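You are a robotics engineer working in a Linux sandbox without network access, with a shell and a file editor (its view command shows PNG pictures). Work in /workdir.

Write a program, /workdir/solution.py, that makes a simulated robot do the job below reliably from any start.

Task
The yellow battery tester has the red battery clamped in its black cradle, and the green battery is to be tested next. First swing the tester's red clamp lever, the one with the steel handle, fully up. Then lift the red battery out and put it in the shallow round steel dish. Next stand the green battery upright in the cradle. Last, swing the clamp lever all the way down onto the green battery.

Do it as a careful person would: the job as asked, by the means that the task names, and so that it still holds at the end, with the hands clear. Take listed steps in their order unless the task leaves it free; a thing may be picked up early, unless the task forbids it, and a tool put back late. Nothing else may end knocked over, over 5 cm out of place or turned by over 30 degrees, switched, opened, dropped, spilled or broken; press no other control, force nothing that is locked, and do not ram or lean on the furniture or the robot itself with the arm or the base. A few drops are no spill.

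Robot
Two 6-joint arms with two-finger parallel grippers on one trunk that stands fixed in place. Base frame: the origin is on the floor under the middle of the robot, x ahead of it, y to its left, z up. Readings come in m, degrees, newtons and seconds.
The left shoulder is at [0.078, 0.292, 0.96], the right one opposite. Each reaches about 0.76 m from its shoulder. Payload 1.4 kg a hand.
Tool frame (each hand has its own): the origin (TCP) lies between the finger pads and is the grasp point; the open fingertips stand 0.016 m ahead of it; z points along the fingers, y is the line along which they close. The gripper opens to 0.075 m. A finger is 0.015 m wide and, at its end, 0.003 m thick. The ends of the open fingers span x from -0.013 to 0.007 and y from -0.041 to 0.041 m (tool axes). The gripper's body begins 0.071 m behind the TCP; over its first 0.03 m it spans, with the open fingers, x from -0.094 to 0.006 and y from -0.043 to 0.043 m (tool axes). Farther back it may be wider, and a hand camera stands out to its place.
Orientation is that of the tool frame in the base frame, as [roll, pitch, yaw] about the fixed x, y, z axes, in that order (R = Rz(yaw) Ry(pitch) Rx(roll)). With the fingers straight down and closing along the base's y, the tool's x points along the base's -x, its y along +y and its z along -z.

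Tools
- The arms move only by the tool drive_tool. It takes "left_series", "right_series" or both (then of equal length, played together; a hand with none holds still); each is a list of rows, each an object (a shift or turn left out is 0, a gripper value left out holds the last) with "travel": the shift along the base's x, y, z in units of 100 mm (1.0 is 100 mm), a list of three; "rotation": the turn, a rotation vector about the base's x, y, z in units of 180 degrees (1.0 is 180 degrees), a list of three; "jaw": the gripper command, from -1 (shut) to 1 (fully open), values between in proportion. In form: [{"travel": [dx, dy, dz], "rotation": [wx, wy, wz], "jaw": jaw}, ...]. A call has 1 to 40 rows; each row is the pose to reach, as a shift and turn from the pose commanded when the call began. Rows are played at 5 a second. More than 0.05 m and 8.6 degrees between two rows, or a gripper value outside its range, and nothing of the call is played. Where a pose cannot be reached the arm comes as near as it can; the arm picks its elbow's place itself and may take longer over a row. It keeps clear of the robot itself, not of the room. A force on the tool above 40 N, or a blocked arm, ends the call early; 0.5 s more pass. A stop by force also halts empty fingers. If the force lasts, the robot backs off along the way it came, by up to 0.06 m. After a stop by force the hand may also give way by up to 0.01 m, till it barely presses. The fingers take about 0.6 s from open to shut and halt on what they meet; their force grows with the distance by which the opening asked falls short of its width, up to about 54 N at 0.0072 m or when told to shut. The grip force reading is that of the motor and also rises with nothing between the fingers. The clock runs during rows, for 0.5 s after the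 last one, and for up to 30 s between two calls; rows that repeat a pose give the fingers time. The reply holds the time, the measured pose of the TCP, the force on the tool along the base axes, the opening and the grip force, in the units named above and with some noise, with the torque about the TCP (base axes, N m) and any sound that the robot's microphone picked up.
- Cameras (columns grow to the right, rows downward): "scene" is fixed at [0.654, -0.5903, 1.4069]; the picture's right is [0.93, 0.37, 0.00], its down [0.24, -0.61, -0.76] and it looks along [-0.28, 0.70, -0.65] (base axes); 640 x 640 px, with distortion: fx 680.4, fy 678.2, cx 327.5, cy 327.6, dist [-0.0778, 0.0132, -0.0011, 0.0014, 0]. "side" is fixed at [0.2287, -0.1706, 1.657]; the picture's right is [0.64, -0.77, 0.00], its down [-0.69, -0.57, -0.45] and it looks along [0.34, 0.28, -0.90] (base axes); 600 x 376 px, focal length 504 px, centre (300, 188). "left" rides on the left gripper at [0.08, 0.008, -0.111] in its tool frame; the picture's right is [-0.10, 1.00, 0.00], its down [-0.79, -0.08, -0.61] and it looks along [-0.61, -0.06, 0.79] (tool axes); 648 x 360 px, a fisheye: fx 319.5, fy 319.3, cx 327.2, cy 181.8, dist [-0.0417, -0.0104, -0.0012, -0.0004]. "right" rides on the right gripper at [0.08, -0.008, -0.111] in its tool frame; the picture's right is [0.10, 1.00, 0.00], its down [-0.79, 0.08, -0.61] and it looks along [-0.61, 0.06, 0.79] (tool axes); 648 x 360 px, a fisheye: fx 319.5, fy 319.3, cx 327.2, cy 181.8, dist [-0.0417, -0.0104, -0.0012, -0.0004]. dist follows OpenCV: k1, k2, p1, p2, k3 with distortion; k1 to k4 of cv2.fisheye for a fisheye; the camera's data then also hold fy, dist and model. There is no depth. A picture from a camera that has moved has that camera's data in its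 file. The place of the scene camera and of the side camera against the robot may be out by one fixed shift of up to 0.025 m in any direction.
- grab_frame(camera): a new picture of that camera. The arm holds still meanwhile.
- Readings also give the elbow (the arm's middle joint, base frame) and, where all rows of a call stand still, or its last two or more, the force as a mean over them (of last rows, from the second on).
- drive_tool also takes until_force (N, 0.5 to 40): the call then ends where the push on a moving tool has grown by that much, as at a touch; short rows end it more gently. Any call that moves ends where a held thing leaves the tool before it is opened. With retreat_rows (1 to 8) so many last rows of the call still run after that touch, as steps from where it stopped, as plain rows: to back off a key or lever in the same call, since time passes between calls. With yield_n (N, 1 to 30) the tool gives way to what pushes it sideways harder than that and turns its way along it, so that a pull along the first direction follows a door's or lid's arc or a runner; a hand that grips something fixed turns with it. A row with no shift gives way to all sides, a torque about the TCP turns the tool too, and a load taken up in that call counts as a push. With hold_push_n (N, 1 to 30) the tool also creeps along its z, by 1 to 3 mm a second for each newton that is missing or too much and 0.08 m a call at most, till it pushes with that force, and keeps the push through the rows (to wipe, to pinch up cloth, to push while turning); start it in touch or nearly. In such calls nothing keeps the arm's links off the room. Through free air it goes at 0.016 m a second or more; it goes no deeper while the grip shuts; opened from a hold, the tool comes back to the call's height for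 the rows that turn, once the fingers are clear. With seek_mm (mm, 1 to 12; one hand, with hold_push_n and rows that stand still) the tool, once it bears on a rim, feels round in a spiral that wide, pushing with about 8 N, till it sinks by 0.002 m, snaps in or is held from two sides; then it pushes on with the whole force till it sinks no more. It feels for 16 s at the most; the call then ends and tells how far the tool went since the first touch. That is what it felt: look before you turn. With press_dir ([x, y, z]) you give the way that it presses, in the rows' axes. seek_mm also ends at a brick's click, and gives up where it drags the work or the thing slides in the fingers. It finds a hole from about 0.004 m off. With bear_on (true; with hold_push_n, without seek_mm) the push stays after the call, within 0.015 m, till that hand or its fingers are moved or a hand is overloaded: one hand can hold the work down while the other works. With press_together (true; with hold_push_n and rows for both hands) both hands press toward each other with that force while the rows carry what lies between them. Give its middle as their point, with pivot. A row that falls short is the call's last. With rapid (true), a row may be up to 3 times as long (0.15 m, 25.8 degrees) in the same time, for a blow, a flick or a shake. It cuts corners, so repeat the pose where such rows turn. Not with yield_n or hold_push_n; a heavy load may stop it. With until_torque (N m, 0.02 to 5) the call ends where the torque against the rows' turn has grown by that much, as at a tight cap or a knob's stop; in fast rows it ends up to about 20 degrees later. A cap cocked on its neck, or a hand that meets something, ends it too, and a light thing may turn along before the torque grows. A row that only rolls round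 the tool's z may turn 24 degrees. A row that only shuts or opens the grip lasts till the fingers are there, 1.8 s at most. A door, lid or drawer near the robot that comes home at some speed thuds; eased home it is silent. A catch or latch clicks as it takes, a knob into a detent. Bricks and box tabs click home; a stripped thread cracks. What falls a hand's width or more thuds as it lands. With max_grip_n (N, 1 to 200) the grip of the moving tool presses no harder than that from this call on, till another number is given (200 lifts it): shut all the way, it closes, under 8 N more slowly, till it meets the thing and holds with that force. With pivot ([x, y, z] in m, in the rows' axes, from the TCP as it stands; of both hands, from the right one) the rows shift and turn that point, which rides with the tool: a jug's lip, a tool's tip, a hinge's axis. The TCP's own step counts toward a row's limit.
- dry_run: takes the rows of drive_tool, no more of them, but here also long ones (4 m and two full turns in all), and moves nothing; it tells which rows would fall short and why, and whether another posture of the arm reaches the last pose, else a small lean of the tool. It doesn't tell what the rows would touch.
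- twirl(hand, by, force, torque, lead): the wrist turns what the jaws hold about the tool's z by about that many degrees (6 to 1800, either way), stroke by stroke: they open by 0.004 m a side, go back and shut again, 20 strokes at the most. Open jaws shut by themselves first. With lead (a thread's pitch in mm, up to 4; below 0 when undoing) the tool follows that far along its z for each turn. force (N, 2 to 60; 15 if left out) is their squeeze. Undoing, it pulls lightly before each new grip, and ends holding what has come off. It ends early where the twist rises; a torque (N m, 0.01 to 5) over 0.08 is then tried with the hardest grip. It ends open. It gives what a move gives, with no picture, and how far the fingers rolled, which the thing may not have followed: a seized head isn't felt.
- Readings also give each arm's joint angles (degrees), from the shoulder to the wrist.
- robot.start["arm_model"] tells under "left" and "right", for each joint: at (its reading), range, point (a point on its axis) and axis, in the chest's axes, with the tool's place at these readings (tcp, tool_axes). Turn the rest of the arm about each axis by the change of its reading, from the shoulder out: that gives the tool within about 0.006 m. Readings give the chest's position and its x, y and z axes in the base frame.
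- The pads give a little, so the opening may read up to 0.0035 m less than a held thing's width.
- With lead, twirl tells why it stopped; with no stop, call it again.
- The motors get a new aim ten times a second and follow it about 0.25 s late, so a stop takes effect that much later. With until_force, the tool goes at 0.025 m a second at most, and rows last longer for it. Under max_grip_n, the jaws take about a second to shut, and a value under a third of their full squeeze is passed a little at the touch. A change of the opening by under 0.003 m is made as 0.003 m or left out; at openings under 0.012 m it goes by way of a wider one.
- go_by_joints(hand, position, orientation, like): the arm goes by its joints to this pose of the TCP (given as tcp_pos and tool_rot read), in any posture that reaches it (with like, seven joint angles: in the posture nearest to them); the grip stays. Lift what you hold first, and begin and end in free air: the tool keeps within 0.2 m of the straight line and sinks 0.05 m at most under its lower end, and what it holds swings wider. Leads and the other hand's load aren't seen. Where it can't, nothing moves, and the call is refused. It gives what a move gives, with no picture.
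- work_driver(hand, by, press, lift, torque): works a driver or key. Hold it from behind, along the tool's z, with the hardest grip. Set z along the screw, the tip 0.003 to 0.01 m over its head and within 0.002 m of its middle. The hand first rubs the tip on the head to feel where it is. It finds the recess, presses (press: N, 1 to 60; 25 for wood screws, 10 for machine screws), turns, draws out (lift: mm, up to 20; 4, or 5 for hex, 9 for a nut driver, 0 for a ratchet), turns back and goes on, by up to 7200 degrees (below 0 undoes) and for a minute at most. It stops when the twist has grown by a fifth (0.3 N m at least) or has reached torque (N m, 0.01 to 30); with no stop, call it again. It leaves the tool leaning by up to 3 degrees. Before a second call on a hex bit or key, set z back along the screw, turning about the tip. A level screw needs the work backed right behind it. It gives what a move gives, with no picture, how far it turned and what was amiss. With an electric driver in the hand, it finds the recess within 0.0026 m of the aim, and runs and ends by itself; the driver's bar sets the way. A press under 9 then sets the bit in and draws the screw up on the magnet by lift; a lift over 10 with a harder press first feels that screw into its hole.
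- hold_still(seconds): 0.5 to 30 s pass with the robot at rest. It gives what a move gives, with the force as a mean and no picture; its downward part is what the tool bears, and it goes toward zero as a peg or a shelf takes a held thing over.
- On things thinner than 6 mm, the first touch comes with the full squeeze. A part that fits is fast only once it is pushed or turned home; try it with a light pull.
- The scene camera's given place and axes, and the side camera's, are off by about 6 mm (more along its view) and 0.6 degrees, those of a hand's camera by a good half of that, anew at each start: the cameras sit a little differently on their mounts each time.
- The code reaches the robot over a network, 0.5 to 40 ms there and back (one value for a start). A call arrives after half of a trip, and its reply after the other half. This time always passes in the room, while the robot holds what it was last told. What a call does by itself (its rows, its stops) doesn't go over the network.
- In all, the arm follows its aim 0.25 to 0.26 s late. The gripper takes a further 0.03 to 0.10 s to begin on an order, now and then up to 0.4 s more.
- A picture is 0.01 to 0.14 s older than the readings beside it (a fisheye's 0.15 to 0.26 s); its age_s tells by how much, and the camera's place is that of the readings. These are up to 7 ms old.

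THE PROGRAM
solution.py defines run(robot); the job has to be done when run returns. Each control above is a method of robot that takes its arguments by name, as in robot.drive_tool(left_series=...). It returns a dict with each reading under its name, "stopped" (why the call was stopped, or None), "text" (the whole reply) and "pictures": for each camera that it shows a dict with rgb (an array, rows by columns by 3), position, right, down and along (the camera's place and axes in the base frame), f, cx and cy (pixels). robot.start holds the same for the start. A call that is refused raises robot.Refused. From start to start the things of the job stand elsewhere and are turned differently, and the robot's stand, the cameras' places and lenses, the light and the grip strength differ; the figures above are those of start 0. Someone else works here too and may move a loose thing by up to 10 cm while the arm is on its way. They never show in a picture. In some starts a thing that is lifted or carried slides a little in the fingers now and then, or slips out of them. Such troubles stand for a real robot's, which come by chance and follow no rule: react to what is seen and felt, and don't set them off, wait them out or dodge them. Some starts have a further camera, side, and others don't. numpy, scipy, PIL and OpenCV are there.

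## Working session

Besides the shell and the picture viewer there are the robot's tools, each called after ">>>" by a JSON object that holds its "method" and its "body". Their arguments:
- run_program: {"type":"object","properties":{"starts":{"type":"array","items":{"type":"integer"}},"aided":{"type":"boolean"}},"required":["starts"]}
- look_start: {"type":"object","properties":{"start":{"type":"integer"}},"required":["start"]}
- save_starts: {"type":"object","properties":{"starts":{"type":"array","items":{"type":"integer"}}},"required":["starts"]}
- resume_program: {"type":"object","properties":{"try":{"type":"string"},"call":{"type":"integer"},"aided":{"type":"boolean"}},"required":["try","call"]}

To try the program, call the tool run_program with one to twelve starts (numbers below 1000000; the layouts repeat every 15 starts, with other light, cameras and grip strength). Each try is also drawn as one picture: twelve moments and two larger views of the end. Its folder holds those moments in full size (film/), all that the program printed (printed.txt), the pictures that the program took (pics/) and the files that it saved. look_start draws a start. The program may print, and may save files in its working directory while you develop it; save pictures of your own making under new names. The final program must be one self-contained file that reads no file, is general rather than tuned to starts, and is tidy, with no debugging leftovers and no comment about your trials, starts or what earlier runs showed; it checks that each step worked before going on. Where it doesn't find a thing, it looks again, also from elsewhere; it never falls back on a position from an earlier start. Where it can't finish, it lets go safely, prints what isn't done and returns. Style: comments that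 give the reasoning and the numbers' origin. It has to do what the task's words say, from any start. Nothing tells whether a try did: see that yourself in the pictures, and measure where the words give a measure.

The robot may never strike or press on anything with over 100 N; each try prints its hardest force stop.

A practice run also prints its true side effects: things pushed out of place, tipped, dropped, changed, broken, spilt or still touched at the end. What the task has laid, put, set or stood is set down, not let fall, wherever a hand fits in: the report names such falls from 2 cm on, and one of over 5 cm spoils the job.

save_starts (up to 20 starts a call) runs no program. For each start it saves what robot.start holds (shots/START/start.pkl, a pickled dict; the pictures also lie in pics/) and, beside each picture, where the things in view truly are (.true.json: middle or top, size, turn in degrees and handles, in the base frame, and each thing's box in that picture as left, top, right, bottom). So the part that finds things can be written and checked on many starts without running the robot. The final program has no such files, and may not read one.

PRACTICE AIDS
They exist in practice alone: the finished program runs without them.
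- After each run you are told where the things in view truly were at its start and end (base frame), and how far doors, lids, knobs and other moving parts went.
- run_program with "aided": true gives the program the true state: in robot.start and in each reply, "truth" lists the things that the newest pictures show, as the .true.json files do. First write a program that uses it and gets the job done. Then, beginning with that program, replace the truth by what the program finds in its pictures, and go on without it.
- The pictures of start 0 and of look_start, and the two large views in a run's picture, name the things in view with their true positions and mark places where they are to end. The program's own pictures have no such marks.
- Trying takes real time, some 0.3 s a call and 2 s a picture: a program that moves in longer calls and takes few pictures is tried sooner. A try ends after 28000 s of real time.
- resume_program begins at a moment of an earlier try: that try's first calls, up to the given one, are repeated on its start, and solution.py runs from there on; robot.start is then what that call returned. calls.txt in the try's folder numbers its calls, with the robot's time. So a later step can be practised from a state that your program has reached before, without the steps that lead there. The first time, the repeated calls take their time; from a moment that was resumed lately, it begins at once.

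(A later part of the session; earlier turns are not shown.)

```bash
cd /workdir; sed -n 380,590p parts/70_job.py
```

```text
            self.travel(hand, shifted(backed(lookout, 0.03), 0.01 * UP), WIDEST)
            self.sight(hand)
        self.travel(hand, lookout, WIDEST)
        if self.tester_touched:
            self.follow_tester()
        found = self.spot_lever(self.sight(hand))
        bench.angle = found[0] if found else bench.angle
        return found is not None

    def follow_tester(self):
        """A hand on the lever drags the light tester by as much as its own error; the fixed cameras tell."""
        found = next(filter(None, (self.spot_tester(self.fixed_view(name)) for name in self.cameras)), None)
        self.note_tester(found[0] if found else self.bench.tester)

    def on_lever(self, grip, tilt, yaw=0):
        bench = self.bench
        return with_point(bench.tester[:3, :3] @ aim(tilt, yaw), grip.tool,
                          apply(lever_pose(bench.tester, bench.angle), grip.lever))

    def swung(self, T, degrees, place=None):
        """A hand on the lever, once that has turned and the tester has gone to `place`."""
        tester = self.bench.tester
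        return lever_pose(tester if place is None else place, degrees) @ inv(lever_pose(tester, 0)) @ T

    def near_lever(self, grip, target):
        """Brings the open jaws close to the lever; returns whether they get there after what that look shows."""
        self.travel(self.left, backed(target, 0.04), grip.width + 0.024)
        self.sight(self.left, needed=False, close=True)
        return self.left.spare([target])[0] > 0

    def take_lever(self, grip, target):
        hand = self.left
        hand.go(backed(target, 0.022), step=0.008, within=0.003)
        self.sight(hand, close=True)
        hand.go(target, step=0.005)
        self.tester_touched = True
        # 10 mm short gives the full squeeze, yet can't spin the tester far should the handle slip.
        if abs(hand.grip(grip.width - 0.01) - grip.width) > 0.0045:
            raise Trouble(f"the fingers shut to {hand.opening * 1000:.0f} mm, which isn't the lever's width")

    def leave_lever(self, turned):
        hand, bench = self.left, self.bench
        bench.angle = np.clip(bench.angle + turned, LEVER_SHUT, LEVER_UP)
        hand.release()
        self.back_off(hand, 0.04)

    def plan_stroke(self, grip, to):
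        """The pose at which to grip the lever, and the degrees toward an angle that the hand can then turn it."""
        hand, bench = self.left, self.bench
        obstacles, whole = bench.obstacles(hand, "lever"), to - bench.angle
        best = (0.0, None, 0.0)
        for tilt in range(STEEPEST, 0, -6):
            target = self.on_lever(grip, tilt)
            ease = self.ease(hand, target, obstacles, grip.width + 0.024)
            for by in np.linspace(0, whole, int(abs(whole) / 6) + 2)[1:]:
                if ease < 0.3 or not 0 < tilt - by <= STEEPEST:
                    break
                ease = min(ease, self.ease(hand, self.swung(target, by), obstacles, grip.width + 0.026))
                if ease >= 0.3 and abs(by) + 5 * ease > best[0]:
                    best = (abs(by) + 5 * ease, target, by)
        if best[1] is None:
            raise Trouble("the left hand has no room to turn the lever")
        return best[1:]

    def stroke(self, grip, to, place=None):
        """Turns the lever toward an angle as far as one grip allows, and slides the tester to `place`.

        The hand holds hard and turns with the lever: a torque doesn't drag the tester as a push would.
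        With no place given, the tester goes back toward where it first stood. Returns the angle aimed at.
        """
        hand, bench = self.left, self.bench
        for _ in range(3):
            target, by = self.plan_stroke(grip, to)
            if self.near_lever(grip, target):
                break
        self.take_lever(grip, target)
        start = hand.pose
        while abs(by) > 6 and hand.spare([self.swung(start, by)])[0] < 0:  # a close look may cost reach
            by -= 3 * np.sign(by)
        places = [part_way(bench.tester, bench.home if place is None else place, s) for s in (1, 0.6, 0.3, 0)]
        place = places[np.minimum(hand.spare([self.swung(start, by, T) for T in places]), 1).argmax()]
        free = max(by, min(0, LEVER_CATCH - bench.angle))
        hand.move(*[self.swung(start, share * free, part_way(bench.tester, place, share))
                    for share in np.linspace(0, 1, int(abs(free) / 3) + 4)], touching=True)
        if by < free:  # into the catch, with as much force as the wrist can spare
            hand.move(self.swung(start, by, place), touching=True, push=place[:3, :3] @ PRESS_DOWN * 7)
        bench.move_tester(place)
        aimed = bench.angle + by
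        self.leave_lever(by)
        return aimed

    def side_grip(self, way, place, least):
        """The pose for taking both legs of the handle, were the tester at `place`; None if there is no room.

        The jaws have to be within 14 degrees of square: any more and their squeeze spins the tester.
        """
        hand, bench = self.left, self.bench
        seated = list(filter(bench.seated, bench.cells))
        obstacles = bench.obstacles(hand, "tester", "lever", *seated)
        if clearance(TESTER[:1], [place], obstacles, 0) < 0.008 and not np.allclose(place, bench.tester):
            return None
        poses = [self.swung(self.on_lever(BOTH_LEGS, tilt, yaw), 0, place)
                 for yaw in (-87, -82, -77) for tilt in (66, 60, 72, 54, 78)]
        about = lever_pose(place, 13 if way > 0 else -8) @ inv(lever_pose(place, 0))
        return self.easiest(hand, poses, obstacles, BOTH_LEGS.width + 0.026, lambda T: about @ T, least)

    def work_catch(self, way):
        """Turns the lever out of its catch (+1) or into it (-1), holding the handle by both its legs.

        A pinch slips at a third of a N m, so it serves only where this grip has no room. The torque grows
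        in small steps, each counted from where the hand is, so nothing is wound up when the catch gives.
        """
        hand, bench = self.left, self.bench
        self.face_lever(side=True)
        target = self.side_grip(way, bench.tester, 0.45)
        if target is None:  # at the end of the arm's reach, the tester is first turned a little toward it
            places = [bench.home @ pose(TESTER_MIDDLE + (dx, 0, 0), turn("z", yaw)) @ pose(-TESTER_MIDDLE)
                      for dx, yaw in ((0, 0), (0, 10), (-0.015, 14), (0, 18), (-0.03, 18))]
            place = next((T for T in places if self.side_grip(way, T, 0.8) is not None), None)
            if place is not None:
                self.face_lever()
                self.stroke(HANDLE, bench.angle, place)
                self.face_lever(side=True)
            target = self.side_grip(way, bench.tester, 0.0)
        grip = BOTH_LEGS
        if target is None:
            self.face_lever()
            grip, target = HANDLE, self.easiest(hand, [self.on_lever(HANDLE, tilt) for tilt in (62, 70, 54, 78, 46)],
                                                bench.obstacles(hand, "lever"), HANDLE.width + 0.026,
                                                lambda T: self.swung(T, 18 if way > 0 else -10))
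        if target is None:
            raise Trouble("the left hand has no room to grip the handle")
        if way > 0:
            self.hold_tester([target, backed(target, 0.04), self.swung(target, 15)])
        self.near_lever(grip, target)
        self.take_lever(grip, target)
        start, width = hand.pose, hand.opening
        axis, handle = apply(pose(rotation=bench.tester[:3, :3]), [(0, 1, 0), grip.lever])
        # On the way down, 10 N at the handle for each N m keep the tester from tipping; the rest is torque.
        force = bench.tester[:3, :3] @ PRESS_DOWN * (10 if way < 0 else 0)
        torque = (way - np.cross(handle, force) @ axis) * axis
        # Shutting takes about what opening took; each further try gets more.
        most = MOST_TORQUE if way > 0 else min(self.catch + 0.3, MOST_TORQUE)
        for self.catch in np.arange(0.2, most + 0.05, 0.1):
            hand.move(self.swung(hand.pose, 0.5 * way), touching=True,
                      push=self.catch * force, torque=self.catch * torque)
            turned = np.degrees(gap(start, hand.pose)[1] @ axis)
            # The pads alone give 6 degrees for each N m; closing jaws mean that the handle is slipping.
            if turned > LEVER_CATCH + 4 or hand.opening < width - 0.002:
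                break
        self.leave_lever(turned)

    def raise_lever(self):
        """The angle is measured to 2 degrees, so the lever is up once a stroke has also aimed past its stop."""
        bench, past = self.bench, False
        if bench.angle < LEVER_CATCH:
            return self.work_catch(+1)
        self.face_lever()
        for _ in range(5):
            if LEVER_CATCH - 2 < bench.angle < LEVER_UP - (3 if past else 0.5):
                past = self.stroke(HANDLE if bench.angle < 25 else PLATE, LEVER_UP + 2) > LEVER_UP + 1
                self.face_lever()

    def lower_lever(self):
        bench = self.bench
        if bench.angle < LEVER_CATCH + 3:
            return self.work_catch(-1)
        for _ in range(6):
            if bench.angle > LEVER_CATCH + 3:
                self.face_lever()
            if bench.angle > LEVER_CATCH + 3:
                self.stroke(*((PLATE, 25) if bench.angle > 45 else (HANDLE, LEVER_SHUT - 3)))

    # ------------------------------------------------------------ the batteries

    def goal(self, paint, cell):
        """Where a battery is to rest, and whether standing; a fallen red one may lie in the dish."""
        if paint == "red":
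            return self.bench.dish + DISH_FLOOR * UP, lean(cell) < 45
        return apply(self.bench.tester, CRADLE_FLOOR * UP), True

    def headings(self, hand, place, most=45, step=15):
        """Yaws for a hand at a place, the most natural first."""
        natural = bearing(place - hand.arm.points[0])
        return [natural + side * turned for turned in range(0, most + 1, step) for side in (1, -1)][1:]

    def best_rest(self, hand, held, place, standing, obstacles):
        """The easiest pose at which to set down a battery held so: (ease, pose)."""
        best = (-1.0, None)
        if standing and width_in(held) > CELL_LENGTH:  # held by its ends, it can't be stood on one
            return best
        for yaw in self.headings(hand, place, 135):
            T = rest_pose(held, place, yaw, standing)
            ease = self.ease(hand, T, obstacles, min(width_in(held) + 0.027, WIDEST), HOVER)
            if ease > best[0] + 0.05:
                best = (ease, T)
            if ease > 0.95:
                break
        return best

    def grips(self, paint, cell):
        """Every way to take a battery, the steadiest first: ease, hand, (tilt, yaw), and its pose in the tool."""
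        for hand in sorted(self.hands, key=lambda hand: apart(hand.arm.points[0], cell[:3, 3])):
            obstacles = self.bench.obstacles(hand, paint)
            if stands(cell):
                grips = product((45, 50, 38, 54, 30, 20), self.headings(hand, cell[:3, 3]))
            else:  # by its sides, or else by its ends if it is about level
                grips = [*product((20, 33, 45, 5, -12, -32, -27, -20), (0, 180)),
                         *product((20, 35, 0, 45), (90, -90) if abs(cell[2, 2]) < 0.45 else ())]
            for grip in grips:
                T = grip_pose(cell, *grip)
```

```bash
cd /workdir; cat parts/40_find.py; cat exp/e10.py; cat ed.py
```

```text
# ---------------------------------------------------------------- finding things

WORK_AREA = np.array([[0.18, -0.6], [0.86, 0.6]])  # the part of the bench that the arms reach
DISH_AREA = np.array([[0.18, -0.55], [0.72, 0.55]])  # and where they can set a battery down


def in_work_area(point):
    return point is not None and (WORK_AREA[0] < point[:2]).all() and (point[:2] < WORK_AREA[1]).all()


def blobs(view, paint, height, smallest, largest):
    """Patches of a paint with about the right area (m^2), as points at that height over the bench."""
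    mask = cv2.morphologyEx(view.mask[paint].astype(np.uint8), cv2.MORPH_CLOSE, np.ones((3, 3), np.uint8))
    _, _, stats, centres = cv2.connectedComponentsWithStats(mask)
    for pixels, centre in zip(stats[1:, cv2.CC_STAT_AREA], centres[1:]):
        point = view.on_level(centre, BENCH + height) if pixels > 40 and view.inside(centre) else None
        if in_work_area(point):
            if smallest < pixels * (np.linalg.norm(point - view.T[:3, 3]) / view.f[0]) ** 2 < largest:
                yield centre, point


def upright(T):
    """The same place and heading, standing on the bench."""
    return pose((T[0, 3], T[1, 3], BENCH), turn("z", bearing(T[:3, 0])))


def tester_parts(tester, angle, cell=None):
    """What stands on the tester, as (solids, pose) pairs."""
    parts = [(LEVER, lever_pose(tester, angle))]
    if cell:
        parts.append((CELL[cell], seat(tester)))
    return parts


def seat(tester):
    """The pose of a battery that stands in the cradle."""
    return tester @ pose((0, 0, CRADLE_FLOOR + CELL_LENGTH / 2))


def find_tester(view, angle, cell, slack):
    """The tester at any place and heading in one view: (pose, matched edge points), or None."""
    best = None
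    for _, point in blobs(view, "yellow", 0.02, 0.002, 0.03):
        guesses = []
        for yaw in range(-180, 180, 15):
            T = pose(rotation=turn("z", yaw))
            T = upright(shifted(T, point - apply(T, TESTER_MIDDLE)))
            T = view.slide(TESTER, T, 30, tester_parts(T, angle, cell))
            guesses.append((view.agreement(TESTER, T, tester_parts(T, angle, cell)), T))
        for _, T in sorted(guesses, key=lambda guess: -guess[0])[:3]:
            for reaches in ((12, 9, 7, 5), (5, 3, 2, 2)):  # what stands on it moves along between rounds
                T, share, count = view.fit(TESTER, upright(T), slack, tester_parts(T, angle, cell), reaches, T)
            if share > 0.7 and count > 50 and (best is None or count * share > best[0]):
                best = (count * share, T, count)
    return best and best[1:]


def find_lever(view, tester, others):
    """The lever's angle and its merit, or None: its red plate is fitted with only the hinge free."""
    slack = [0.0006] * 3 + [0.3, 30, 0.3]
    likely = sorted(range(0, 110, 6), key=lambda a: -view.agreement(LEVER, lever_pose(tester, a), others))[:3]
    fits = [view.fit(LEVER, lever_pose(tester, a), slack, others, (6, 4, 3, 2, 2), spacing=1.5) for a in likely]
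    T, share, count = max(fits, key=lambda fit: fit[1] * fit[2])
    along = tester[:3, :3].T @ T[:3, 0]
    return (np.degrees(np.arctan2(-along[2], along[0])), share) if share > 0.6 and count > 12 else None


def cell_pose(middle, axis):
    side = unit(np.cross(axis, (1, 0, 0) if abs(axis[2]) > 0.7 else UP))
    return pose(middle, np.c_[np.cross(side, axis), side, axis])


def fit_cell(view, paint, guess, others, shift=0.012, lean=3.0, reach=40):
    """A battery near a guess: (pose, merit up to about 1), or None.

    From a slant a standing battery has the outline of a fallen one, so a nub on top adds to its merit.
    Its whole outline has 40 points or more; one that is mostly hidden has less merit.
    A fallen one's lower edge, up to half of the outline, is lost in its shadow; from close by the rest will do.
    """
    T, share, count = view.locate(CELL[paint], guess, [shift] * 3 + [lean, lean, 1], others, reach, spacing=2.0)
    agreement = view.agreement(CELL[paint], T, others)
    merit = share * agreement - 0.02 * max(26 - count, 0)
    close = count > 110 * share  # only a hand's camera sees an outline of that many points
    if (share > 0.55 and count > 11 and merit > 0.48) or (close and share > 0.42 and agreement > 0.62):
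        return T, merit + (0.03 + 0.12 * plus_end(view, paint, T, others) if T[2, 2] > 0.9 else 0)
    return None


def rest_height(axis):
    """How high a battery's middle is over its lowest point."""
    return CELL_LENGTH / 2 * abs(axis[2]) + CELL_RADIUS * np.hypot(*axis[:2])


def over_tester(tester, point, margin=0.0):
    return TESTER[0].distance(np.array([(*apply(inv(tester), point)[:2], TESTER_TOP / 2)]))[0] < margin


def find_cells(view, paint, others, tester):
    """Every battery of that paint in one view: a list of (pose, merit).

    On the bench it stands or lies. Seen against the tester, it may also rest on that, or lean on it.
    """
    lying = [turn("yz", (90, yaw))[:, 2] for yaw in range(0, 180, 20)]
    leaning = [turn("yz", (tilt, yaw))[:, 2] for tilt in (22, 45, 68) for yaw in range(0, 360, 30)]
    found = []
    for pixel, point in blobs(view, paint, 0.025, 0.0002, 0.005):
        kinds = [(0.0, [UP]), (0.0, lying)]
        if over_tester(tester, point, 0.03):
            kinds += [(CRADLE_RIM, [UP]), (CRADLE_RIM, lying), (TESTER_TOP, lying), (CRADLE_FLOOR, leaning)]
        fits = []
        for floor, axes in kinds:
            middles = [view.on_level(pixel, BENCH + floor + rest_height(axis)) for axis in axes]
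            guesses = [view.slide(CELL[paint], cell_pose(middle, axis), 25, others)
                       for middle, axis in zip(middles, axes) if middle is not None]
            guesses = sorted(((view.agreement(CELL[paint], T, others), T) for T in guesses), key=lambda g: -g[0])
            fits += [fit_cell(view, paint, T, others, lean=3.0 if len(axes) == 1 else 8.0, reach=15)
                     for agreement, T in guesses[:2] if agreement > 0.4]
        if any(fits):
            found.append(max(filter(None, fits), key=lambda fit: fit[1]))
    return found


def plus_end(view, paint, cell, others):
    """+1 if a battery's z points to its plus end, -1 if to the other, 0 if this view doesn't tell.

    The plus end's steel nub takes up a third of the middle 18 mm; the minus end is painted all over.
    """
    facing = cell[:3, 2] @ unit(view.T[:3, 3] - cell[:3, 3])
    end = int(np.sign(facing))
    x, y = np.mgrid[-0.012:0.0121:0.001, -0.012:0.0121:0.001].reshape(2, -1)
    points = np.c_[x, y, np.full(len(x), end * CELL_LENGTH / 2)][np.hypot(x, y) < 0.0125]
    pixels, middle = view.project(apply(cell, points)), np.hypot(*points[:, :2].T) < 0.009
    if abs(facing) < 0.45 or not view.inside(pixels).all():
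        return 0
    if view.first_hit(view.scene(CELL[paint], cell, others), pixels[middle])[0].any():
        return 0
    strength = map_coordinates(view.strength[paint], pixels.T[::-1], order=1)
    usual = np.median(strength[~middle])
    bare = np.mean(strength[middle] < 0.55 * usual)
    return 0 if usual < 0.8 else end if 0.12 < bare < 0.6 else -end if bare < 0.03 else 0


def ring_scores(view, xs, ys, radius, height, hidden):
    """For each place on a level grid, how much of a circle about it lies on edges that run its way."""
    grid = np.stack([*np.meshgrid(xs, ys), np.full((len(ys), len(xs)), height)], -1)
    pixels = view.project(grid).astype(np.float32)
    grey = np.log(cv2.GaussianBlur(view.grey, (0, 0), 0.7) + 25)
    du, dv = (cv2.remap(cv2.Sobel(grey, cv2.CV_32F, *d) / 8, pixels, None, cv2.INTER_LINEAR) for d in ((1, 0), (0, 1)))
    by_y, by_x = np.gradient(pixels, axis=(0, 1))
    slope = (du * by_x[..., 0] + dv * by_x[..., 1]) + 1j * (du * by_y[..., 0] + dv * by_y[..., 1])
    shown = view.inside(pixels) & (cv2.remap(hidden, pixels, None, cv2.INTER_NEAREST) == 0)
    # With doubled angles, bright and dark edges count alike and the bench's straight slots cancel out.
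    edge = shown * np.minimum(np.hypot(du, dv) / 0.025, 1) * np.exp(2j * np.angle(slope))
    cell = xs[1] - xs[0]
    n = int(radius / cell) + 4
    y, x = np.mgrid[-n:n + 1, -n:n + 1] * cell
    ring = np.exp(-0.5 * ((np.hypot(x, y) - radius) / 0.0013) ** 2)
    ring /= ring.sum()

    def around(values, kernel):
        return cv2.filter2D(values.astype(np.float32), -1, kernel.astype(np.float32), borderType=cv2.BORDER_CONSTANT)

    twice = 2 * np.arctan2(y, x)
    total = around(edge.real, ring * np.cos(twice)) + around(edge.imag, ring * np.sin(twice))
    return total / np.maximum(around(shown, ring), 0.7)


def find_dish(view, others, area):
    """The middle of the dish's underside and its score: the best match of its rim and its floor's edge."""
    step, margin = 0.0015, 45  # the margin, in steps, leaves room for the rim
    xs, ys = (np.arange(low - margin * step, high + margin * step, step) for low, high in area.T)
    hidden = view.cover(others)
    score = (0.6 * ring_scores(view, xs, ys, DISH_RIM, BENCH + DISH_HEIGHT, hidden)
             + 0.4 * ring_scores(view, xs, ys, DISH_BASE, BENCH + DISH_FLOOR, hidden))[margin:-margin, margin:-margin]
    j, i = np.unravel_index(score.argmax(), score.shape)
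    return np.array([xs[margin + i], ys[margin + j], BENCH]), float(score[j, i])
# lets a battery go over the cradle's rim a few times, to practise the recovery
PLAN = {'red': 1, 'green': 2}; ROUNDS = 30; ST = {}
def let_fall(j, h):
    paint = h.carrying
    if PLAN[paint] <= 0: return
    PLAN[paint] -= 1; b = j.bench
    rng = ST.setdefault('rng', np.random.default_rng(int(j.robot.start['pictures']['scene']['position'][0] * 1e4) % 99991))
    a = rng.uniform(.9, 5.4); r = rng.uniform(.005, .017)
    place = apply(b.tester, (r * np.cos(a), r * np.sin(a), CRADLE_RIM + rng.uniform(.006, .016)))
    foot = apply(b.cell(paint), -CELL_LENGTH / 2 * UP)
    h.go(shifted(h.pose, place - foot), step=.005); log('DROP', paint, rel(place))
    h.send([(np.zeros(3), np.zeros(3))] * 4, WIDEST); b.cells[paint] = b.cell(paint); h.carrying = None; h.gripping = False
    h.move(backed(shifted(h.pose, .01 * UP), .05))
    raise Trouble('dropped on purpose')
_pick = Job.pick
def pick(j, h, paint, grip):
    was = j.bench.seated(paint); _pick(j, h, paint, grip)
    if was and paint == 'red': let_fall(j, h)
Job.pick = pick
_lower = Job.lower
def lower(j, h, rest, beyond):
    if beyond == 0.008: let_fall(j, h)
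    return _lower(j, h, rest, beyond)
Job.lower = lower
def sub(p,a,b):
    s=open(p).read(); assert s.count(a)>=1,(p,a); open(p,'w').write(s.replace(a,b))
def cut(p,a,z,new):
    s=open(p).read(); i=s.index(a); j=s.index(z,i) if z else len(s); open(p,'w').write(s[:i]+new+s[j:])
G='parts/10_geom.py';S='parts/20_solid.py';V='parts/30_view.py';F='parts/40_find.py';J='parts/70_job.py';B='parts/60_bench.py';H='parts/50_hand.py';D='parts/95_dev.py'
```

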